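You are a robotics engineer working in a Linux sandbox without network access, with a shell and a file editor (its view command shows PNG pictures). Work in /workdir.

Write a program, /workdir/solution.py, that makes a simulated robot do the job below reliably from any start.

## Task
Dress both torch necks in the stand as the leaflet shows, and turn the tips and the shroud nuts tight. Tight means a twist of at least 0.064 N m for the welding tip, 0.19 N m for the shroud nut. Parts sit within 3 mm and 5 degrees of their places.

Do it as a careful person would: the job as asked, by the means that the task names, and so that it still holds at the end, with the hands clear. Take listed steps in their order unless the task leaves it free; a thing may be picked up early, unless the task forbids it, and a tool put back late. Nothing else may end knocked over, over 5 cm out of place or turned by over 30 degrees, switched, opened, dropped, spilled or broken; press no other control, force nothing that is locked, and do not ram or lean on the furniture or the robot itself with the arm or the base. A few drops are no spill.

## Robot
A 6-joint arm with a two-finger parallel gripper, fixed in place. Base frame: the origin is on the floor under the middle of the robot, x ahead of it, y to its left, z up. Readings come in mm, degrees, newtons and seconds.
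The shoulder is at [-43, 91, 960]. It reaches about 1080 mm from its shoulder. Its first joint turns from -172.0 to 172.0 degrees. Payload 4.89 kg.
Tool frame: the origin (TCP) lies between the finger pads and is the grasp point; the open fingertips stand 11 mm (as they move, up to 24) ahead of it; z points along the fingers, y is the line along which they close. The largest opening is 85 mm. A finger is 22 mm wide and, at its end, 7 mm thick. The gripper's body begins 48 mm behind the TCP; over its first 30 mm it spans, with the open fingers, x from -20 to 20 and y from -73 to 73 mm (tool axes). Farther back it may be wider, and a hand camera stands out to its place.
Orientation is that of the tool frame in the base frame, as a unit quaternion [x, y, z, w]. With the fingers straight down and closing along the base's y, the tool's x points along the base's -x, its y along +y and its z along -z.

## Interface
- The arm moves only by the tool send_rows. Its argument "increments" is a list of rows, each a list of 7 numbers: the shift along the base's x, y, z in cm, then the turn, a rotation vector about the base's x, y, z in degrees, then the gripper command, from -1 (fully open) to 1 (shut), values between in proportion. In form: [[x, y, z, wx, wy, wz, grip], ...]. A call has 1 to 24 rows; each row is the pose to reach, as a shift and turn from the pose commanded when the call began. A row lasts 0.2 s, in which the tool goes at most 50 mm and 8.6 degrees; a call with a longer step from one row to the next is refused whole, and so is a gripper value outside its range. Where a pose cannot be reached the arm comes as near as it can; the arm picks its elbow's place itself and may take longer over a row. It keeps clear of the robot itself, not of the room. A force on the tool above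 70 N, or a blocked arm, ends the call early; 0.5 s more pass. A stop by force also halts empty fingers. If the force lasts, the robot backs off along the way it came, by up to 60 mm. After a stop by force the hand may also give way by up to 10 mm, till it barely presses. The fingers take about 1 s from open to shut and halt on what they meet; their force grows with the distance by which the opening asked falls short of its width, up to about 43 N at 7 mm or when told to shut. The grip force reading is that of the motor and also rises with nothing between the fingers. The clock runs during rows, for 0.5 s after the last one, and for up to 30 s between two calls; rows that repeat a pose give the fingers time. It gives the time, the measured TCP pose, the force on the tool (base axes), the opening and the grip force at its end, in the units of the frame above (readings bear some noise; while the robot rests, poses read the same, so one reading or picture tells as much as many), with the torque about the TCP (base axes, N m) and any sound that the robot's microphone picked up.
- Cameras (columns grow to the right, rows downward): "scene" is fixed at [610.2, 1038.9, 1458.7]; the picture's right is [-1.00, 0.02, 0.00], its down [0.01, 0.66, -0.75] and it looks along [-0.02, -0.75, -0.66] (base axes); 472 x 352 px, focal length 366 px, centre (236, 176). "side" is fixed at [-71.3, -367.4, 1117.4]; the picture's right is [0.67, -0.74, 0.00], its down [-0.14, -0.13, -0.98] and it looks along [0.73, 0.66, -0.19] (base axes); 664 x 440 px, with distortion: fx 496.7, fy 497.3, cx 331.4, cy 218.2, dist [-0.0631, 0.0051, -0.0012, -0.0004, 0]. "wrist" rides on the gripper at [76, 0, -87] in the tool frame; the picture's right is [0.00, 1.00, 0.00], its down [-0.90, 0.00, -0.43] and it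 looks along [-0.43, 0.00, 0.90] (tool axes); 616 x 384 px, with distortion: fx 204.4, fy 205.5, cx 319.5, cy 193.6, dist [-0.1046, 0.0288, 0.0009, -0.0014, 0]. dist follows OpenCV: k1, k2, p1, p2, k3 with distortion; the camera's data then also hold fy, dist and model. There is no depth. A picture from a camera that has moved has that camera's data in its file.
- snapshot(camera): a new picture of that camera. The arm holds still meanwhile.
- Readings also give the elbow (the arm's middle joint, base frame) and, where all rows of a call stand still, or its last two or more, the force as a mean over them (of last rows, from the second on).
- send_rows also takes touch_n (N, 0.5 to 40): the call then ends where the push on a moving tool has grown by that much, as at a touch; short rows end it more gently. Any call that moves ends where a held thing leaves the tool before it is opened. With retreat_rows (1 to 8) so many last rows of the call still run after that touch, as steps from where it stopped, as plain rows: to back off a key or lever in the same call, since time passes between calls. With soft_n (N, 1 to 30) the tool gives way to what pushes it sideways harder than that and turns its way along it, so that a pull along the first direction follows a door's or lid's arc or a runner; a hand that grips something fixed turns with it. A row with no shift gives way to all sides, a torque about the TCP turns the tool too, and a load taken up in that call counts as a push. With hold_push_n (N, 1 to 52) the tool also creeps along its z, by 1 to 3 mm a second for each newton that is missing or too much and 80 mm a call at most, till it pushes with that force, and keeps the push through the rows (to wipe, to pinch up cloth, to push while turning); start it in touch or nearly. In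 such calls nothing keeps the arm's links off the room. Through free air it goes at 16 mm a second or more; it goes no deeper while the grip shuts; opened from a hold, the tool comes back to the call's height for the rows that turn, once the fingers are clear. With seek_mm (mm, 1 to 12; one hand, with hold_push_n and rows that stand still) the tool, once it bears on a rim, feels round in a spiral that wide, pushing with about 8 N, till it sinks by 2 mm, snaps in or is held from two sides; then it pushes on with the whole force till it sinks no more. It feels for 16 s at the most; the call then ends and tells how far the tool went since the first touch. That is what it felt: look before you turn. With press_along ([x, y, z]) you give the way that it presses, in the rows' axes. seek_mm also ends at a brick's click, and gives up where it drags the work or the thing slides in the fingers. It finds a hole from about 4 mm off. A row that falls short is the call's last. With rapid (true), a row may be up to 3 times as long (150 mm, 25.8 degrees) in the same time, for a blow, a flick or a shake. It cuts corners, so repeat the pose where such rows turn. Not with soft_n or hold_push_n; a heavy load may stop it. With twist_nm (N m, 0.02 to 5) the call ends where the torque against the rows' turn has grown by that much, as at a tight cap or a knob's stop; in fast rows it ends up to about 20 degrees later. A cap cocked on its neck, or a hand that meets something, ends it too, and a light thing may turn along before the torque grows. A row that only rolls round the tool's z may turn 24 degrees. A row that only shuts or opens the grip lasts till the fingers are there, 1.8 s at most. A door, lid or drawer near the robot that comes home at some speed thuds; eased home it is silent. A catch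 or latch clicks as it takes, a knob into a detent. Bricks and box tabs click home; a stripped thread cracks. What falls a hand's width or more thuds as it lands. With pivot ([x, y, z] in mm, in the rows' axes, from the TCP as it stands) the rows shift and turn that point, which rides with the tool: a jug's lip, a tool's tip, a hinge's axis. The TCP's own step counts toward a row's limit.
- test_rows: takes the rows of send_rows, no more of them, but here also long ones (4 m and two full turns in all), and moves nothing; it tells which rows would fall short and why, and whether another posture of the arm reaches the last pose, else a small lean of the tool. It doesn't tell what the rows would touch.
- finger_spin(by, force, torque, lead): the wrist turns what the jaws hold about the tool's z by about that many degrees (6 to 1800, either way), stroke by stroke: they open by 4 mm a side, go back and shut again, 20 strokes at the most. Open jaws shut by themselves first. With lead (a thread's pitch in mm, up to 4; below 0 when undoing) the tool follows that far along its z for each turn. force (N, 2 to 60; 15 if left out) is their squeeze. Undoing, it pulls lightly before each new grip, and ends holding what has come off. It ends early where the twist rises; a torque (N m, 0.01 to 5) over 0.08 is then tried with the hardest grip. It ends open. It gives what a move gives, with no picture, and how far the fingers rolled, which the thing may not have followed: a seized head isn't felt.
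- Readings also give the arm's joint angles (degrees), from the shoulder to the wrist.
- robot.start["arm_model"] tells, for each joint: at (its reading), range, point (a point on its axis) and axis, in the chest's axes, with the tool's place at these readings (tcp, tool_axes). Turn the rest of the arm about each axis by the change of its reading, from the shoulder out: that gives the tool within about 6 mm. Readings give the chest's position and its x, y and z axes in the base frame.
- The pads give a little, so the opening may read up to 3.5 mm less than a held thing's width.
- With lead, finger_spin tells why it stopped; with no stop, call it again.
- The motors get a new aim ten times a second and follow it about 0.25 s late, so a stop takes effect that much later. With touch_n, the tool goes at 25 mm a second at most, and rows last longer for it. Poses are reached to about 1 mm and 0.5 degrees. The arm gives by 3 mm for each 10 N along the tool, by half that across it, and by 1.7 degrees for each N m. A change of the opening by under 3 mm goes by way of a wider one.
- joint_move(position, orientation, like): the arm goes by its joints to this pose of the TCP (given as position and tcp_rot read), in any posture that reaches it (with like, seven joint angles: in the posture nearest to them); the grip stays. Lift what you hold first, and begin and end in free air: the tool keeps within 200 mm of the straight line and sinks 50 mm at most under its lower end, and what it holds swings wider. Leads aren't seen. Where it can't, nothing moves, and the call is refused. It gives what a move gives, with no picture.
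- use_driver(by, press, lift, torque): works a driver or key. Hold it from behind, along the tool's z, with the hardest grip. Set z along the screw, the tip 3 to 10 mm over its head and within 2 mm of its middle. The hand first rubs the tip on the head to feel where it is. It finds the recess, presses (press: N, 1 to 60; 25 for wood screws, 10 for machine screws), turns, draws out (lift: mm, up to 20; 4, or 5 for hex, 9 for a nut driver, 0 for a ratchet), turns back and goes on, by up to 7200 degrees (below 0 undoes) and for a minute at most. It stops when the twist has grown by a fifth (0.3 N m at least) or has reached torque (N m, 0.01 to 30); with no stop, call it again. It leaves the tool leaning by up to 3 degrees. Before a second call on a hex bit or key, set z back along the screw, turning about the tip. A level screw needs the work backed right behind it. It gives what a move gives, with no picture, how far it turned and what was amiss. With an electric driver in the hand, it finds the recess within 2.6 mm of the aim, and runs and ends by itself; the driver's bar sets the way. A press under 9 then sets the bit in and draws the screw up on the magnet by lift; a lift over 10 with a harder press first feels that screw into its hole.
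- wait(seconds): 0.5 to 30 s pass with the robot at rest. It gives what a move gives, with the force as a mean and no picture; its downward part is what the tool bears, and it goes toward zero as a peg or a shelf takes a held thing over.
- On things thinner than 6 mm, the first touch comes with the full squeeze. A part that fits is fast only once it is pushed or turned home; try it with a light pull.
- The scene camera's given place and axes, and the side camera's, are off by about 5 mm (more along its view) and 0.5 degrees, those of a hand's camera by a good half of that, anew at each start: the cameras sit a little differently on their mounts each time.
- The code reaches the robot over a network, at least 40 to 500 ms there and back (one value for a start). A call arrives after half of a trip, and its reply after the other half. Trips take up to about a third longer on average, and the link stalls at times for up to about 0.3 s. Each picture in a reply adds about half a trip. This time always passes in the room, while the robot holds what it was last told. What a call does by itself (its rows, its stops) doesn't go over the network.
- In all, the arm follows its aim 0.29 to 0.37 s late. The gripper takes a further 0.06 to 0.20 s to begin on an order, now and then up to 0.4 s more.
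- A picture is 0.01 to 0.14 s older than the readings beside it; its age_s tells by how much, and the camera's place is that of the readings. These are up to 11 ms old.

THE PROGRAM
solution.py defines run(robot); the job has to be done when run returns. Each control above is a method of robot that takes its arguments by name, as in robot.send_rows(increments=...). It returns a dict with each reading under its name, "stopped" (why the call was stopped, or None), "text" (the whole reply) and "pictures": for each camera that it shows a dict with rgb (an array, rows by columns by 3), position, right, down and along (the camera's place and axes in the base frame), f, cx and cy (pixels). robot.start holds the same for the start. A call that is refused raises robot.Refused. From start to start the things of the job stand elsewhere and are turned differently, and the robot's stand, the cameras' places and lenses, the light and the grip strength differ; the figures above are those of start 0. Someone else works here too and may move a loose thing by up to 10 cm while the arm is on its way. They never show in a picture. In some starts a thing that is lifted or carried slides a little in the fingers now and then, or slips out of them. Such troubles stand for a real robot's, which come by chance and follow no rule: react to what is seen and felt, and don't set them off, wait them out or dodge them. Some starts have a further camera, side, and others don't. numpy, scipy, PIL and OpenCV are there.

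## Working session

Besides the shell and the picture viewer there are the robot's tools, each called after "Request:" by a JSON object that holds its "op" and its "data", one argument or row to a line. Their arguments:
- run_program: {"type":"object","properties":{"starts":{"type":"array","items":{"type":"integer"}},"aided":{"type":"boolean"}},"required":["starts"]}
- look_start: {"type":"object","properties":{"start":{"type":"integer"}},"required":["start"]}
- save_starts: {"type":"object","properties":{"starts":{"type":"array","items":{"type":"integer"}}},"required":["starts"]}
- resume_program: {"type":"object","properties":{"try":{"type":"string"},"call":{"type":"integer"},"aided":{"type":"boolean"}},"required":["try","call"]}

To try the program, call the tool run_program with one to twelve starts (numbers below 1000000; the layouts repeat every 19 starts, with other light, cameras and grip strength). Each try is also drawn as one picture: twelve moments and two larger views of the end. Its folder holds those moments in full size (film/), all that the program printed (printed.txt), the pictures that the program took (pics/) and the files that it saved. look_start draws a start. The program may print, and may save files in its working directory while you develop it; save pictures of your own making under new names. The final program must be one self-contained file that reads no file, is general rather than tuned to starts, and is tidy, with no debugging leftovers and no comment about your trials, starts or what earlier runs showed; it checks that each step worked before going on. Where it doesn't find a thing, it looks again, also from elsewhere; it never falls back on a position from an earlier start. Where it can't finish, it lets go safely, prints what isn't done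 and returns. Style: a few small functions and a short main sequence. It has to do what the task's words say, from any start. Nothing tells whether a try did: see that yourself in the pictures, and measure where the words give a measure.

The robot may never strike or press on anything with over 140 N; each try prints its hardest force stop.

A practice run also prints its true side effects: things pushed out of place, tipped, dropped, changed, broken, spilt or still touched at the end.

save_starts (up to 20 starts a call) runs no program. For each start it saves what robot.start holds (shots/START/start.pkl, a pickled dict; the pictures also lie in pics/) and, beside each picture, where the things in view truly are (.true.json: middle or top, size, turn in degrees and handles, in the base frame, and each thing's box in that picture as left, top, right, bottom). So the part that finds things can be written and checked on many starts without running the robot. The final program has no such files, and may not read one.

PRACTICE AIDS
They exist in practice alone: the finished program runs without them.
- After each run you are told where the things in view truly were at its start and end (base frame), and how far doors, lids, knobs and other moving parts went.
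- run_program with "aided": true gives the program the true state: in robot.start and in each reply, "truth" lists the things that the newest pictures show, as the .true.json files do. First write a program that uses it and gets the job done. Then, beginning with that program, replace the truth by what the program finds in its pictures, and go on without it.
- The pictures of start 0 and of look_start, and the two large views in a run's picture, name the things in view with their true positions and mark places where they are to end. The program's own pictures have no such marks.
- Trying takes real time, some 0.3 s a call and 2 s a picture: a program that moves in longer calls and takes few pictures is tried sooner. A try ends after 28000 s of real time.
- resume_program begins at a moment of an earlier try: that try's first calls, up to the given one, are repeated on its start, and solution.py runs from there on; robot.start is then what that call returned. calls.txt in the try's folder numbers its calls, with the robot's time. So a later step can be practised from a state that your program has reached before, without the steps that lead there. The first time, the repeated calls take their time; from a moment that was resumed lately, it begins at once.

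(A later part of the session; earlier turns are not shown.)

View /tmp/a.png

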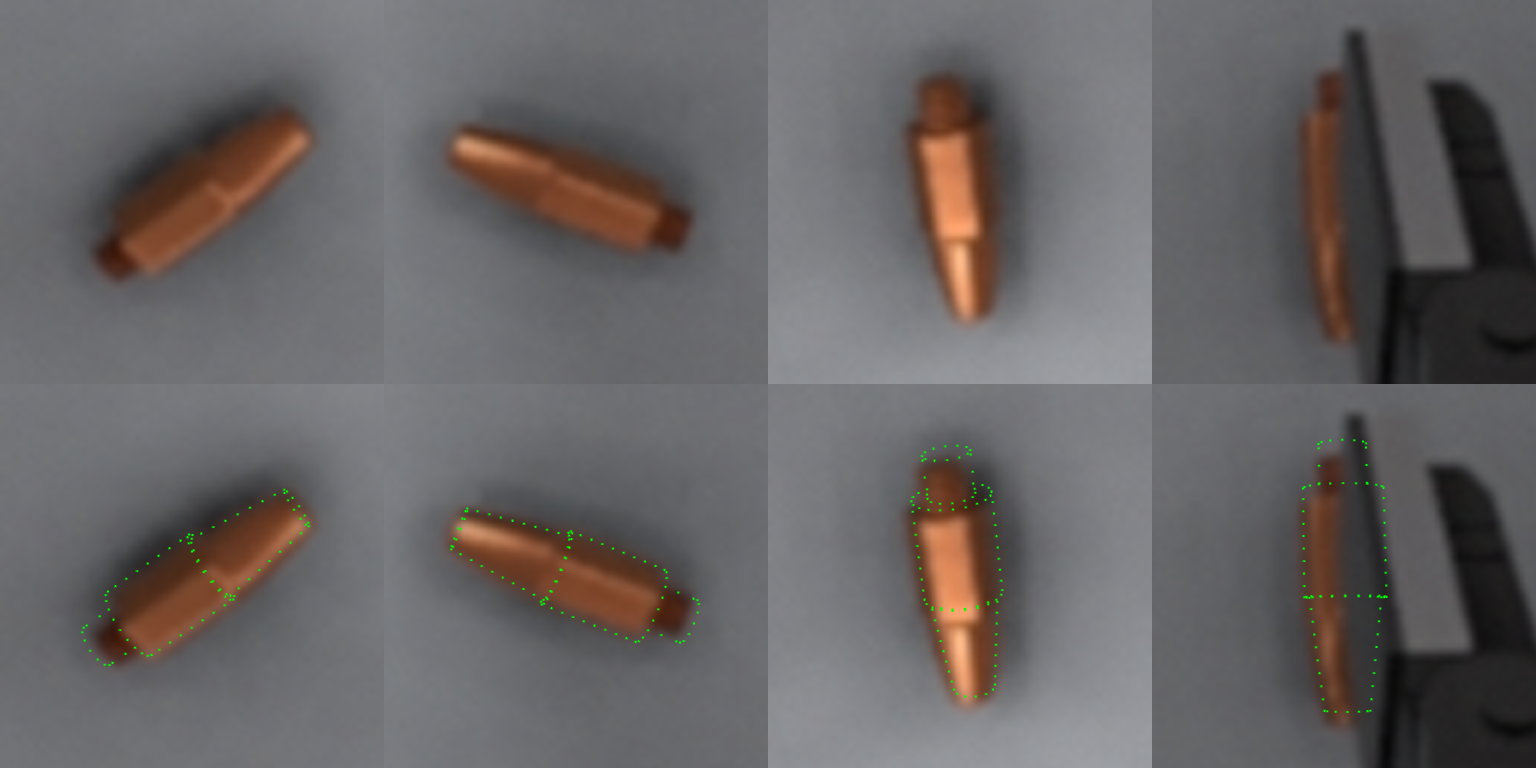

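```bash
cd /workdir && wc -l src/*.py && cat src/1_head.py && cat src/4_arm.py
```

```text
  197 src/1_head.py
  249 src/2_vision.py
  191 src/3_scene.py
  169 src/4_arm.py
   84 src/5_plan.py
  136 src/6_look.py
  248 src/7_steps.py
 1274 total
"""Dress both torch necks in the stand, step by step as the leaflet shows.

The hand camera finds the stand, the tip holder, the leaflet and the parts. Each part is
measured again from close by, carried over, measured in the fingers and lowered onto its
neck. Tips and nuts are then turned tight. Lengths are in mm and angles in degrees.
"""
from collections import namedtuple

import cv2
import numpy as np
from scipy.ndimage import gaussian_filter, maximum_filter
from scipy.optimize import least_squares
from scipy.spatial import KDTree
from scipy.spatial.transform import Rotation as Rot

UP = np.array([0.0, 0.0, 1.0])
DOWN = Rot.from_quat([0, 1, 0, 0])      # the fingers straight down
UPPER_ARM, FOREARM, WRIST_OFFSET, WRIST_LENGTH, TOOL_LENGTH, ARM_RADIUS = 425, 392, 134, 100, 242, 48

# A turned part: its outer profile as (radius, height) from the foot up, the radius of its bore
# at foot and top, and its paint. It is gripped `width` wide at the height `hold`. Its foot
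# enters the close fit at `mouth` and comes to rest at `seat`, both counted from the neck's top.
# A thread takes it further down by `depth`, at `pitch` a turn, and is tight from `twist` (N m) on.
Kind = namedtuple('Kind', 'name outer bore paint hold width mouth seat thread', defaults=[None] * 5)
Thread = namedtuple('Thread', 'depth pitch twist')
LINER = Kind('neck liner', [(2.5, 0), (2.5, 44), (4, 44.1), (4, 56)], (0, 0), 'brass', 50.5, 8, 0, -64)
LINER_HEAD = Kind('liner head', [(4, 0), (4, 12)], (0, 0), 'brass')
RING = Kind('insulator ring', [(11, 0), (11, 14)], (7.6, 7.6), 'red', 7, 22, 0, -36)
DIFFUSER = Kind('gas diffuser', [(11, 0), (11, 20)], (7.6, 7.6), 'white', 9, 22, 0, -22)
TIP = Kind('welding tip', [(3.8, 0), (3.8, 7), (6.4, 7.1), (6.4, 24), (5.6, 24.1), (3.5, 41)], (0, 0),
           'copper', 18, 12, 0, -2, Thread(5, 1.25, 0.064))
GUARD = Kind('spatter guard', [(11, 0), (11, 14)], (7.6, 7.6), 'black', 7, 22, 17, -2)
SHROUD = Kind('gas shroud', [(16, 0), (16, 3), (14.5, 3.1), (14.5, 52), (10.5, 73)], (12, 7.5),
              'copper', 44, 29, 12, -36)
NUT = Kind('shroud nut', [(20.5, 0), (20.5, 15)], (16.5, 15), 'steel', 6.5, 41, 16, -36, Thread(6.5, 2, 0.19))
NECK = Kind('neck', [(12.5, -93), (12.5, -45), (16, -44.9), (16, -36), (6.8, -35.9), (6.8, 0)], (4.2, 4.2), 'brass')
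STEPS = [LINER, RING, DIFFUSER, TIP, GUARD, SHROUD, NUT]

BENCH_HEIGHT = 740      # nominal; measured anew from the necks
NECK_HEIGHT, NECK_SPACING = 136, 120
PLATE, BLOCK, HOLDER = (230, 94, 12), (50, 50, 43), (180, 44, 48)    # length, width, height
HOLDER_PITCH = 45
LEAFLET = (420, 193, 265)                                            # width, lean, height
OPENING = 12            # the fingers open this much wider than a part
HEADROOM = 95           # over the bench; no loose part stands higher
HOVER = 60              # the hand looks at a part from this far over its grip
SURE, LIKELY, FAINT = 0.38, 0.28, 0.13      # beliefs that a part is there
CELL = 3                # of the maps made from the pictures


# A way to move a part: the hand's pose where it lies, the part in the tool frame, and the hand's pose at its goal.
Grip = namedtuple('Grip', 'pick held put')


class Trouble(Exception):
    """A step went wrong."""


class Pose(namedtuple('Pose', 'position rotation')):
    """A pose of the tool frame."""

    def at(self, points):
        return self.position + self.rotation.apply(points)

    def shifted(self, shift):
        return Pose(self.position + shift, self.rotation)

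    def at_height(self, height):
        return Pose(np.r_[self.position[:2], height], self.rotation)

    def inverse(self):
        return Pose(-self.rotation.inv().apply(self.position), self.rotation.inv())


def unit(v):
    v = np.asarray(v, float)
    return v / np.maximum(np.linalg.norm(v, axis=-1, keepdims=True), 1e-9)


def heading(angle):
    return np.array([np.cos(np.radians(angle)), np.sin(np.radians(angle)), 0.0])


def turn(axis, angle):
    return Rot.from_rotvec(np.asarray(axis, float) * angle, degrees=True)


def square_to(axis):
    """A unit vector at right angles to the axis, level where the axis isn't upright."""
    return unit(np.cross(UP, axis) if abs(axis[2]) < 0.99 else np.cross(axis, [1.0, 0.0, 0.0]))


def grid(*ranges):
    return np.stack(np.meshgrid(*ranges, indexing='ij'), -1).reshape(-1, len(ranges))


class Part:
    """A part of some kind, with its foot at a point and its axis pointing to its top.

    `across` is the normal of its spanner flats, where known. It stands `sunk` deep in a hole.
    """

    def __init__(self, kind, foot, axis=UP, across=None, sunk=-np.inf):
        self.kind, self.foot, self.axis, self.across, self.sunk = kind, np.array(foot, float), unit(axis), across, sunk
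        self.length = kind.outer[-1][1]
        self.radius = max(r for r, _ in kind.outer)
        self.middle = self.at(self.length / 2)
        self.symmetric = kind.bore[0] == kind.bore[1] > 0

    @property
    def bottom(self):
        """The height of its lowest point."""
        return min(self.at(h)[2] - r * np.hypot(*self.axis[:2]) for r, h in self.kind.outer if h >= self.sunk)

    @property
    def coloured(self):
        """The piece of it that bears its paint."""
        return Part(LINER_HEAD, self.at(self.length - 12), self.axis) if self.kind is LINER else self

    def at(self, height):
        return self.foot + self.axis * height

    def moved(self, shift, rotation=Rot.identity()):
        foot = self.middle + rotation.apply(self.foot - self.middle) + shift
        return Part(self.kind, foot, rotation.apply(self.axis), self.across, self.sunk)

    def carried(self, pose):
        """The part, taken from the frame of a pose into the base frame."""
        return Part(self.kind, pose.at(self.foot), pose.rotation.apply(self.axis))

    def surface(self, step=4.0):
        """Points all over the outside."""
        r, z = np.array(self.kind.outer, float).T
        heights = np.union1d(z, np.arange(z[0], z[-1], step))
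        u = square_to(self.axis)
        a = np.linspace(0, 2 * np.pi, int(6.3 * self.radius / step) + 4, endpoint=False)[:, None]
        circle = np.cos(a) * u + np.sin(a) * np.cross(self.axis, u)
        return np.vstack([self.at(h) + np.interp(h, z, r) * circle for h in heights[heights >= self.sunk]])

    def outline(self, eye, step=1.2):
        """The rims and flanks that show from the eye, as points and their directions."""
        r, z = np.array(self.kind.outer, float).T
        e = eye - self.foot
        u = unit(e - (e @ self.axis) * self.axis + 1e-6)
        frame = np.array([u, np.cross(self.axis, u), self.axis])
        e = frame @ e
        bends = np.r_[1, np.abs(np.diff(np.arctan2(np.diff(r), np.diff(z)))), 1]
        rims = list(zip(r[bends > 0.5], z[bends > 0.5])) + [(b, h) for b, h in zip(self.kind.bore, z[[0, -1]]) if b]
        lines = []
        for radius, height in rims:
            a = np.linspace(0, 2 * np.pi, int(np.clip(6.3 * radius / step, 12, 60)), endpoint=False)
            out = np.c_[np.cos(a), np.sin(a), 0 * a]
            lines.append([radius * out + UP * height, np.cross(UP, out)])
        for r0, z0, r1, z1 in zip(r, z, r[1:], z[1:]):
            c = (r0 + (r1 - r0) / (z1 - z0) * (e[2] - z0)) / max(e[0], 1e-3)
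            if z1 - z0 > 4 and abs(c) < 0.97:
                t = np.linspace(0.1, 0.9, max(3, int((z1 - z0) * e[0] / np.linalg.norm(e) / step)))[:, None]
                for side in np.array([[c, s * np.sqrt(1 - c * c), 0] for s in (-1, 1)]):
                    start, end = side * r0 + UP * z0, side * r1 + UP * z1
                    lines.append([start + t * (end - start), unit(end - start) + 0 * t])
        points, directions = np.concatenate(lines, axis=1)
        rays = points[:, None] + unit(e - points)[:, None] * np.arange(1.0, 90)[:, None]
        off, height = np.hypot(rays[..., 0], rays[..., 1]), rays[..., 2]
        hidden = (off < np.interp(height, z, r, 0, 0) - 0.15) & (off > np.interp(height, z[[0, -1]], self.kind.bore))
        shown = ~hidden.any(1) & (points[:, 2] >= self.sunk)
        return self.foot + points[shown] @ frame, directions[shown] @ frame


def fingertip(width):
    """How far the fingertips stand ahead of the TCP at this opening."""
    return np.sqrt(57.15 ** 2 - (width / 2 - 5.7) ** 2) - 33.1


def hand_boxes(width):
    """Boxes round the +y half of the hand, in the tool frame, as (lowest, highest) corners."""
    y, z = width / 2, fingertip(width)
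    return np.array([
        [(-11, y, z - 7), (11, y + 8, z)],                    # fingertip
        [(-11, y, z - 38), (11, y + 15, z - 7)],              # pad
        [(-20, y, z - 54), (20, y + 30, z - 36)],             # knuckle
        [(-20, y, -50), (20, min(y + 45, 73), z - 52)],       # links
        [(-21, 0, -100), (21, 73, -48)],                      # palm
        *[[(-x, 0, -290), (x, y, -78)] for x, y in ((42, 24), (34.5, 34.5), (24, 42))],     # round body and wrist
        [(-58, 0, -122), (100, 20, -76)],                     # camera and bracket
    ], float)


def corners(pose, boxes):
    """The corners of boxes in the hand, for both of its halves."""
    half = np.vstack([grid(*box.T) for box in boxes])
    return pose.at(np.vstack([half, half * [1, -1, 1]]))


def lowest(pose, boxes):
    return corners(pose, boxes)[:, 2].min()


# ---------------------------------------------------------------- moving

def joints(pose, base):
    """A pose in terms like the arm's joints: swing, the wrist's reach and height, pitch, yaw and roll."""
    x, y, z = pose.at([0, 0, -TOOL_LENGTH]) - base
    reach = np.sqrt(max(x * x + y * y - WRIST_OFFSET ** 2, 0))
    swing = np.degrees(np.arctan2(y, x) - np.arctan2(WRIST_OFFSET, reach))
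    return np.r_[swing, reach, z, (turn(UP, -swing) * pose.rotation * DOWN).as_euler('YXZ', degrees=True)]


def pose_at(values, base):
    """The inverse of `joints`."""
    swing = turn(UP, values[0])
    rotation = swing * Rot.from_euler('YXZ', values[3:], degrees=True) * DOWN
    return Pose(base + swing.apply([values[1], WRIST_OFFSET, values[2]]) + rotation.apply(UP * TOOL_LENGTH), rotation)


def arm_line(pose, base):
    """Points along the arm's middle from the wrist to the elbow; None where the pose is out of reach."""
    swing, reach, height, pitch, yaw, roll = joints(pose, base)
    wrist = np.array([reach, WRIST_OFFSET, height])
    back = -turn([0, 1, 0], pitch).apply([1, 0, 0])
    bend = wrist + WRIST_LENGTH * back
    end = bend * [1, 0, 1]
    span = np.linalg.norm(end)
    if not (200 < span < UPPER_ARM + FOREARM - 9 and reach > 230 and abs(roll) < 160 and pose.rotation.apply(UP)[2] < -0.3):
        return None
    lift = np.degrees(np.arccos((UPPER_ARM ** 2 + span ** 2 - FOREARM ** 2) / (2 * UPPER_ARM * span)))
    elbow = turn([0, 1, 0], -lift).apply(unit(end) * UPPER_ARM)
    line = np.vstack([np.linspace(wrist, bend + 20 * back, 4), np.linspace(bend, end - [0, 20, 0], 5), np.linspace(end, elbow, 10)])
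    return base + turn(UP, swing).apply(line)


def hand_overlap(cloud, pose, boxes, margin):
    """How far boxes in the hand must rise to pass over all points, with a margin to the sides."""
    axes = pose.rotation.as_matrix()
    up = np.where(np.abs(axes[2]) < 1e-6, 1e-6, axes[2])
    grown = np.vstack([boxes, boxes * [1, -1, 1]])
    grown = np.sort(grown, axis=1) + margin * np.sqrt(1 - np.minimum(up ** 2, 1)) * [[-1], [1]]
    near = cloud[np.linalg.norm(cloud[:, :2] - pose.at([0, 0, -130])[:2], axis=1) < 130 + margin + 160 * np.hypot(*up[:2])]
    crossings = ((near - pose.position) @ axes / up).T.copy()[:, None] - (grown / up).transpose(1, 2, 0).copy()[..., None]
    enters, leaves = np.minimum(*crossings).max(0), np.maximum(*crossings).min(0)
    return leaves[enters < leaves].max(initial=-np.inf)


def arm_overlap(cloud, line, floor, radius):
    """How far the arm must rise to stay clear of all points and of the bench top."""
    room = radius ** 2 - ((cloud[:, None, :2] - line[:, :2]) ** 2).sum(-1)
    rises = (cloud[:, None, 2] + np.sqrt(np.abs(room)) - line[:, 2])[room > 0]
    return rises.max(initial=floor + radius - line[:, 2].min())


class Arm:
    """The robot, with its commanded pose and opening, and the part in its fingers (in the tool frame)."""

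    def __init__(self, robot):
        self.robot, self.reading = robot, robot.start
        self.base = np.add(robot.start['chest position'], robot.start['arm_model']['point'][0])
        self.pose, self.opening, self.held = self.measured, 85, None
        self.camera = self.pose.inverse().at(robot.start['pictures']['wrist']['position'])
        self.mount = np.zeros(6)

    @property
    def measured(self):
        return Pose(np.array(self.reading['position']), Rot.from_quat(self.reading['tcp_rot']))

    @property
    def force(self):
        return np.array(self.reading.get('mean force', self.reading['contact_force']))

    def note(self, reading, pose=None):
        """Keeps a reading and the pose now commanded, and notices a part that slips in the fingers."""
        change = reading['grip_width'] - self.reading['grip_width']
        self.reading = reading
        self.pose = self.measured if pose is None or reading['stopped'] else pose
        if self.held and (abs(change) > 2.2 or reading['grip_width'] < 3):
            slipping, self.held = self.held, self.held.moved(self.pose.rotation.inv().apply(UP * -30))
            if reading['grip_width'] < 3:
                self.open(slipping.kind.width + OPENING)
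            raise Trouble(f'the {slipping.kind.name} slipped')
        return not reading['stopped']

    def follow(self, poses, **options):
        """Goes through the poses, one in each row. False where something stopped the hand."""
        size = 6 if self.held else 20
        for first in range(0, len(poses), size):
            batch = poses[first:first + size]
            rows = [[*(pose.position - self.pose.position) / 10,
                     *(pose.rotation * self.pose.rotation.inv()).as_rotvec(degrees=True),
                     1 - self.opening / 42.5] for pose in batch]
            if not self.note(self.robot.send_rows(increments=np.array(rows).tolist(), **options), batch[-1]):
                return False
        return True

    def rise_to(self, height, step=20, **options):
        """Goes straight up or down."""
        change = height - self.pose.position[2]
        steps = np.linspace(0, change, int(np.ceil(abs(change) / step)) + 1)[1:]
        return self.follow([self.pose.shifted(UP * z) for z in steps], **options)

    def settle(self, pose):
        """A short move by the joints, which ends more exactly than rows do."""
        self.note(self.robot.joint_move(position=pose.position.tolist(), orientation=pose.rotation.as_quat().tolist(),
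                                        like=self.reading['joint angles']), pose)

    def rest(self):
        self.note(self.robot.wait(seconds=0.5), self.pose)

    def open(self, width):
        self.held, self.opening = None, width
        self.follow([self.pose] * 2)

    def shut(self):
        self.open(0)
        return self.reading['grip_width']

    def look(self):
        self.rest()
        picture = self.robot.snapshot(camera='wrist')['pictures']['wrist']
        return View(picture, self.measured, self.reading['grip_width'], self.mount)

    def overlap(self, pose, cloud, floor, boxes, margin):
        """How far hand and arm must rise from a pose to be clear of all points."""
        line = arm_line(pose, self.base)
        hand = hand_overlap(cloud, pose, boxes, margin)
        return hand if line is None else max(hand, arm_overlap(cloud, line, floor, ARM_RADIUS + margin))

    def travel(self, goal, bench, opening=None):
        """Goes over everything on the bench to a pose. A held part is carried low, so that it can't fall far."""
        cloud, boxes = bench.obstacles(), hand_boxes(self.reading['grip_width'])
        if self.held:
            boxes = np.vstack([boxes, [[self.held.surface().min(0), self.held.surface().max(0)]]])
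        elif opening is not None:
            boxes = np.vstack([boxes, hand_boxes(opening)])
        start, end = joints(self.pose, self.base), joints(goal, self.base)
        count = int(np.linalg.norm((end - start) * [14, 1, 1, 5, 5, 3.5]) / 8) + 2
        poses = [bench.before_wall(pose_at(values, self.base)) for values in np.linspace(start, end, count)]
        floor = bench.height + (25 if self.held else HEADROOM)
        heights = np.array([pose.position[2] + max(self.overlap(pose, cloud, bench.height, boxes, 18) + 14,
                                                   floor - lowest(pose, boxes)) for pose in poses])
        heights[[0, -1]] = np.maximum(heights[[0, -1]], [self.pose.position[2], goal.position[2]])
        if not self.held:
            heights = np.minimum(np.maximum.accumulate(heights), np.maximum.accumulate(heights[::-1])[::-1])
        heights = (heights - 16 * np.abs(np.arange(count)[:, None] - np.arange(count))).max(1)
        way, step = np.cumsum(np.hypot(8, np.diff(heights))), 15 if self.held else 23
        route = [poses[i + 1].at_height(heights[i + 1]) for i in np.searchsorted(way, [*np.arange(step, way[-1], step), way[-1], way[-1]])]
        arrived = self.rise_to(heights[0], step=8 if self.held else 20)
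        if arrived and opening not in (None, self.opening):
            self.open(opening)
        if not (arrived and self.follow(route) and self.rise_to(goal.position[2], step)):
            raise Trouble('the hand was stopped on its way')

    def bearing(self, point):
        return np.degrees(np.arctan2(*(point - self.base)[1::-1]))

    def look_at(self, point, distance, roll, bench):
        """A view of a point from above, with the hand rolled, and tilted where the point is far off."""
        bearing, cloud, boxes = self.bearing(point), bench.obstacles(), hand_boxes(85)
        for pitch in [*range(0, 60, 5), -15, -30]:
            rotation = turn(heading(bearing - 90), pitch) * turn(UP, bearing + roll) * DOWN
            pose = bench.before_wall(Pose(point - rotation.apply(UP * distance), rotation))
            rise = self.overlap(pose, cloud, bench.height, boxes, 8) + 8
            pose = pose.shifted(UP * max(0, rise, bench.height + HEADROOM - lowest(pose, boxes)))
            if arm_line(pose, self.base) is not None:
                self.travel(pose, bench, 85)
                break
        return self.look()
```

```bash
cd /workdir && cat src/3_scene.py && cat src/5_plan.py
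```

```text
# ---------------------------------------------------------------- the bench and what is on it

def box_surface(base, along, size):
    """Points on the top and sides of a box that stands on the point `base`."""
    lattice = grid(*[np.linspace(-0.5, 0.5, int(side / 6) + 2) for side in size])
    lattice = lattice[(np.abs(lattice[:, :2]).max(1) > 0.499) | (lattice[:, 2] > 0.499)]
    return base + (lattice + UP / 2) * size @ np.array([along, np.cross(UP, along), UP])


class Bench:
    """What the robot knows of the bench: the fixtures, and the parts, loose or in place."""

    def __init__(self):
        self.height = BENCH_HEIGHT
        self.necks, self.loose, self.placed = [], [], []
        self.grey = self.cells = self.top = self.holder = self.leaflet = None

    def find_grey(self, views):
        colours = np.vstack([view.image[view.clear > 0][::7] for view in views])
        self.grey = np.median(colours[np.ptp(colours, axis=1) < 0.25 * colours.mean(1)], axis=0).astype(np.float32)

    def find_necks(self, views):
        """Two brass collars above blue blocks, the right distance apart."""
        cells = cells_round(np.array([500, 0]), 810)
        collars = spots(paint_map(views, cells, self.height + 100, 'brass', self.grey), 16)
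        blocks = gaussian_filter(paint_map(views, cells, self.height + BLOCK[2], 'blue', self.grey), 15 / CELL)
        places, scores = peaks(collars * blocks, cells, 6)
        pairs = [(min(scores[i], scores[j]), i, j) for i in range(len(places)) for j in range(i)
                 if abs(np.linalg.norm(places[i] - places[j]) - NECK_SPACING) < 12]
        if pairs and max(pairs)[0] > 0.02:
            left_first = sorted(places[list(max(pairs)[1:])], key=lambda p: -np.arctan2(p[1], p[0]))
            self.necks = [Part(NECK, [*p, self.height + NECK_HEIGHT]) for p in left_first]
        return self.necks

    @property
    def stand(self):
        """The middle of the stand's underside, and its direction from left to right."""
        left, right = (neck.foot for neck in self.necks)
        return (left + right) / 2 - UP * NECK_HEIGHT, unit(right - left)

    def find_top(self, views, base):
        """The cells of the bench top within reach: the plain grey round the stand, with all that stands on it."""
        self.cells = cells_round(self.stand[0], 810)
        plain = gaussian_filter(paint_map(views, self.cells, self.height, 'bench', self.grey), 2) > 0.7
        _, labels = cv2.connectedComponents(cv2.erode(plain.astype(np.uint8), np.ones((11, 11))))
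        near = labels[(np.linalg.norm(self.cells - self.stand[0][:2], axis=-1) < 300) & (labels > 0)]
        top = (labels == np.bincount(near).argmax()).astype(np.uint8)
        self.top = cv2.fillConvexPoly(top, cv2.convexHull(cv2.findNonZero(top)), 1) > 0
        self.top &= np.abs(np.linalg.norm(self.cells - base[:2], axis=-1) - 670) < 410

    def find_leaflet(self, views):
        """The lower edge of the white sheet that leans behind the stand."""
        middle, along = self.stand
        cells = cells_round(middle, 600)
        white = paint_map(views, cells, self.height + 5, 'paper', self.grey)
        white *= (cells - middle[:2]) @ np.cross(UP, along)[:2] > 0
        edge = lambda u, v: np.sign(v) * (np.abs(v) < 16) * (np.abs(u) < LEAFLET[0] / 2)
        angles = np.degrees(np.arctan2(along[1], along[0])) + np.arange(-30, 31, 2)
        _, place, angle = best_patch(white, cells, edge, angles)
        self.leaflet = np.r_[place, self.height], heading(angle)

    def new_holder(self, views):
        """The middle and direction of the long blue bar, where the views show it at a new place."""
        cells = cells_round(self.stand[0], 600)
        blue = paint_map(views, cells, self.height + HOLDER[2], 'blue', self.grey) ** 2
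        for neck in self.necks:
            blue *= np.linalg.norm(cells - neck.foot[:2], axis=-1) > 45
        inside = lambda u, v, margin: (np.abs(u) < HOLDER[0] / 2 + margin) & (np.abs(v) < HOLDER[1] / 2 + margin)
        score, place, angle = best_patch(blue, cells, lambda u, v: 2.0 * inside(u, v, 0) - inside(u, v, 12), range(0, 180, 2))
        if score > 0.15 and (self.holder is None or np.linalg.norm(place - self.holder[0][:2]) > 12):
            return np.r_[place, self.height], heading(angle)
        return None

    def fit_holder(self, views, middle, along):
        """Shifts and turns the holder till its liners and tips fit the views, and takes stock of them."""
        shifts, results = grid(*[np.arange(-12, 12.1, 1)] * 2, [0.0]), []
        for angle in grid([0, 180], range(-6, 7)).sum(1):
            self.holder = middle, turn(UP, angle).apply(along)
            scores = sum(match(views, part, shifts, 2.0) for part in self.in_holder(LINER) + self.in_holder(TIP))
            results.append((scores.max(), middle + shifts[scores.argmax()], self.holder[1]))
        self.holder = max(results, key=lambda result: result[0])[1:]
        self.loose = [part for part in self.loose if part.sunk < 0]
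        for part in self.in_holder(LINER) + self.in_holder(TIP):
            if match(views, best_pose(views, [part], 1.5, 0.5)) > 0.25:
                self.add(part)

    def in_holder(self, kind):
        """Where liners or tips stand in the holder, whose direction runs from the liners to the tips."""
        if self.holder is None or kind not in (LINER, TIP):
            return []
        middle, along = self.holder
        sunk, step = kind.outer[2][1], along * HOLDER_PITCH * (1 if kind is TIP else -1)
        return [Part(kind, middle + UP * (HOLDER[2] - sunk) + step * k, UP, along if kind is TIP else None, sunk) for k in (0.5, 1.5)]

    def fixtures(self):
        """The stand's plate and blocks and the holder, as boxes."""
        boxes = [(*self.holder, HOLDER)] if self.holder else []
        if self.necks:
            boxes += [(*self.stand, PLATE)] + [(neck.foot - UP * NECK_HEIGHT, self.stand[1], BLOCK) for neck in self.necks]
        return boxes

    def floor(self, places):
        """The height of what a part would rest on at these places."""
        heights = [np.all(np.abs((places - base[:2]) @ np.array([along, np.cross(UP, along)]).T[:2]) < np.divide(size[:2], 2), -1)
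                   * size[2] for base, along, size in self.fixtures()]
        return self.height + np.max(heights, axis=0)

    def resting(self, kind, place, fallen):
        """The ways in which a part can rest with its paint at a place."""
        for part in self.in_holder(kind):
            if np.linalg.norm(part.foot[:2] - place) < 10:
                return [part]
        upright = Part(kind, np.r_[place, self.floor(place)])
        ways = [upright]
        if fallen:
            r, z = np.array(kind.outer).T - [[0], [upright.length / 2]]
            sag = lambda angle: np.max(r * np.sin(np.radians(angle)) - z * np.cos(np.radians(angle)))
            angle = min(np.arange(86, 94, 0.25), key=sag)
            ways += [upright.moved(UP * (sag(angle) - upright.length / 2), turn(heading(a), angle))
                     for a in range(0, 180 if upright.symmetric else 360, 10)]
            if not upright.symmetric:
                ways.append(upright.moved(0, turn(heading(0), 180)))
        return [way.moved(np.r_[place - way.coloured.middle[:2], 0]) for way in ways]

    def off_wall(self, places):
        """How far places lie in front of the wall, which stands behind the leaflet."""
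        return LEAFLET[1] - (places[..., :2] - self.leaflet[0][:2]) @ np.cross(UP, self.stand[1])[:2]

    def before_wall(self, pose):
        """The hand's pose, drawn back as far as need be to stay off the wall."""
        if self.leaflet is None:
            return pose
        return pose.shifted(np.cross(UP, self.stand[1]) * min(self.off_wall(corners(pose, hand_boxes(85))).min() - 10, 0))

    def is_free(self, places, radius):
        """Whether a part of this radius would find room at these places."""
        edge, along = self.leaflet
        free = ((places - edge[:2]) @ np.cross(UP, along)[:2] < 3) | (np.abs((places - edge[:2]) @ along[:2]) > LEAFLET[0] * 0.6)
        free &= self.off_wall(places) > 50
        for part in self.loose + self.necks:
            free &= np.linalg.norm(places - part.middle[:2], axis=-1) > min(part.radius, part.length) + radius
        return free

    def open_place(self, part):
        """A place near a part, in front of the stand, with as much room round it as can be had."""
        middle, along = self.stand
        places = middle[:2] + grid(np.arange(-250, 251, 20), np.arange(-260, -100, 20)) @ np.array([along, np.cross(UP, along)])[:, :2]
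        room = KDTree(self.obstacles([part])[:, :2]).query(places)[0]
        return places[np.argmax(np.minimum(room, 110) - np.linalg.norm(places - part.middle[:2], axis=1) / 10)]

    def search(self, kind, views, fallen):
        """Where the views may show further parts of a kind: (belief, part) pairs, surest first."""
        model, found = Part(kind, UP), []
        for height in [0.75 * model.length] + [model.radius] * fallen:
            likeness = paint_map(views, self.cells, self.floor(self.cells) + height, kind.paint, self.grey)
            for place in peaks(spots(likeness, model.radius) * self.top * self.is_free(self.cells, 5), self.cells, 16)[0]:
                found.append((best_views(views, np.r_[place, self.floor(place) + height], 3), self.resting(kind, place, fallen)))
        found = [(near, best_pose(near, [best_pose(near, ways, 12, 2)], 1.5, 0.5)) for near, ways in found if near]
        return sorted(((belief(near, part, self.grey), part) for near, part in found), key=lambda pair: -pair[0])

    def missing(self):
        """The kinds of which a part is unaccounted for, large ones first."""
        known = [part.kind for part in self.loose + self.placed]
        return [kind for kind in (NUT, SHROUD, RING, DIFFUSER, GUARD, TIP, LINER) if known.count(kind) < 2]

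    def add(self, part):
        if part.kind in self.missing() and self.is_free(part.middle[:2], 4):
            self.loose.append(part)

    def stack(self, neck):
        """The neck and the parts that are on it."""
        return [part for part in self.necks + self.placed if np.linalg.norm((part.foot - neck.foot)[:2]) < 10]

    def stack_surface(self, neck):
        return np.vstack([part.surface(2) for part in self.stack(neck)])

    def past_necks(self, views):
        """The views, with the necks and all that is on them left out."""
        return leave_out(views, [self.stack_surface(neck) for neck in self.necks])

    def obstacles(self, without=()):
        """Points on the surface of everything that stands on the bench."""
        clouds = [np.zeros((0, 3))] + [box_surface(*box) for box in self.fixtures()]
        clouds += [part.surface() for part in self.necks + self.placed + self.loose if part not in without]
        if self.leaflet:
            edge, along = self.leaflet
            lattice = grid(np.linspace(-0.55, 0.55, 32), np.linspace(0, 1, 24))
            clouds.append(edge + lattice @ [along * LEAFLET[0], np.cross(UP, along) * LEAFLET[1] + UP * LEAFLET[2]])
        return np.vstack(clouds)


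# ---------------------------------------------------------------- choosing a grip

def hand_rotations(part, axis):
    """The hand's rotations, all round a part, in which the part's axis points this way in the tool frame."""
    across = square_to(part.axis) if part.across is None else part.across
    side, step = ([1, 0, 0], 5) if abs(axis[1]) > 0.5 else ([0, 1, 0], 15 if part.across is None else 60)
    first = Rot.align_vectors([part.axis, across], [axis, side])[0]
    rotations = [turn(part.axis, spin) * first for spin in range(0, 360, step)]
    return [rotation for rotation in rotations if rotation.apply(UP)[2] < -0.3 and abs(rotation.apply([0, 1, 0])[2]) < 0.3]


def grip_pose(part, rotation):
    """The hand's pose with the pads' ends on the part."""
    pad = [-7 * rotation.inv().apply(UP)[0], 0, fingertip(part.kind.width) - 4.5]
    return Pose(part.at(part.kind.hold) - rotation.apply(pad), rotation)


def off_floor(pose, width, floor):
    """The pose, raised so far that the fingertips stay off the floor as they close to this width."""
    tips = [hand_boxes(width)[0], hand_boxes(width + OPENING)[0]]
    return pose.shifted(UP * max(0, floor + 1.5 - lowest(pose, tips)))


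def picks_across(part, goal, floor):
    """The ways to grip a part across its axis, as (cost, part, pose). The hand leans so as to serve the goal too."""
    easiest = 45 * round(np.degrees(np.arccos(np.clip([part.axis[2], goal.axis[2]], -1, 1))).sum() / 90)
    shifts = grid({45: [0], 90: [0, -6, 6, -12, 12]}.get(easiest, [0, -5, 5, -8, 8]), [0, -4, 4])
    for end in [part] + ([part.moved(0, turn(UP, 180))] if part.symmetric and easiest else []):
        for lean in np.unique(np.outer([-1, 1], easiest + np.arange(-20, 41, 10 if easiest else 5))):
            for rotation in hand_rotations(end, turn([0, 1, 0], -lean).apply(-UP)):
                pose, closing = grip_pose(end, rotation), rotation.apply([0, 1, 0])
                for shift in shifts:
                    cost = abs(abs(lean) - easiest) + np.abs(shift) @ [5, 8]
                    yield cost, end, off_floor(pose.shifted(shift @ [square_to(closing), closing]), part.kind.width, floor)


def picks_endwise(part, floor):
    """The ways to grip a lying part by its two ends, for when it has rolled up against something."""
    part = Part(part.kind._replace(width=part.length, hold=part.length / 2), part.foot, part.axis)
    reach = fingertip(part.length) + min(part.kind.outer)[0] - 2.5
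    for rotation in hand_rotations(part, [0, 1, 0]) + hand_rotations(part, [0, -1, 0]):
        for aside in range(-8, 9, 2):
            pose = off_floor(grip_pose(part, rotation), part.length, floor).shifted(aside * square_to(part.axis))
            if pose.inverse().at(part.middle)[2] < reach:
                yield 70 + 40 * rotation.apply(UP)[2] + 2 * abs(aside), part, pose


def is_clear(arm, bench, pose, width, cloud, margin):
    """Whether the arm reaches a pose from above, and keeps a margin to all points there."""
    boxes = hand_boxes(width + OPENING)
    return (hand_overlap(cloud, pose, boxes, margin) <= 0 and lowest(pose, boxes) > bench.height
            and np.allclose(bench.before_wall(pose).position, pose.position)
            and all(arm_line(pose.shifted(UP * rise), arm.base) is not None for rise in (0, HOVER + 10))
            and arm.overlap(pose, cloud, bench.height, boxes, margin) <= 0)


def free_poses(arm, bench, options, cloud):
    """Of (cost, part, pose) options, those that are clear, easy and roomy ones first."""
    roll, left = joints(arm.pose, arm.base)[5], dict(enumerate(options))
    costs = [cost + 0.03 * abs(joints(pose, arm.base)[5] - roll) for cost, _, pose in left.values()]
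    ranked = [(cost + crowding, margin, i) for i, cost in enumerate(costs) for margin, crowding in ((12, 0), (6, 12), (3, 35), (1, 80))]
    for _, margin, i in sorted(ranked):
        if i in left:
            _, part, pose = left[i]
            if not is_clear(arm, bench, pose, part.kind.width, cloud, 1):
                del left[i]
            elif is_clear(arm, bench, pose, part.kind.width, cloud, margin):
                yield left.pop(i)[1:]


def plan(arm, bench, part, goals, goal_cloud):
    """A grip with which the hand can both take a part and set it down at one of the goals, or None."""
    floor = max(part.bottom, bench.height)
    picks = [*picks_across(part, goals[0], floor), *(picks_endwise(part, floor) if goals[0].axis[2] < 0.7 else [])]
    for gripped, pick in free_poses(arm, bench, picks, bench.obstacles([part])):
        held = gripped.carried(pick.inverse())
        held = held.moved([0, -held.at(held.kind.hold)[1], 0])
        puts = [(0, held, Pose(goal.foot - rotation.apply(held.foot), rotation))
                for goal in goals for rotation in hand_rotations(goal, held.axis)]
        for _, put in free_poses(arm, bench, puts, goal_cloud):
            return Grip(pick, held, put)
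    return None
```

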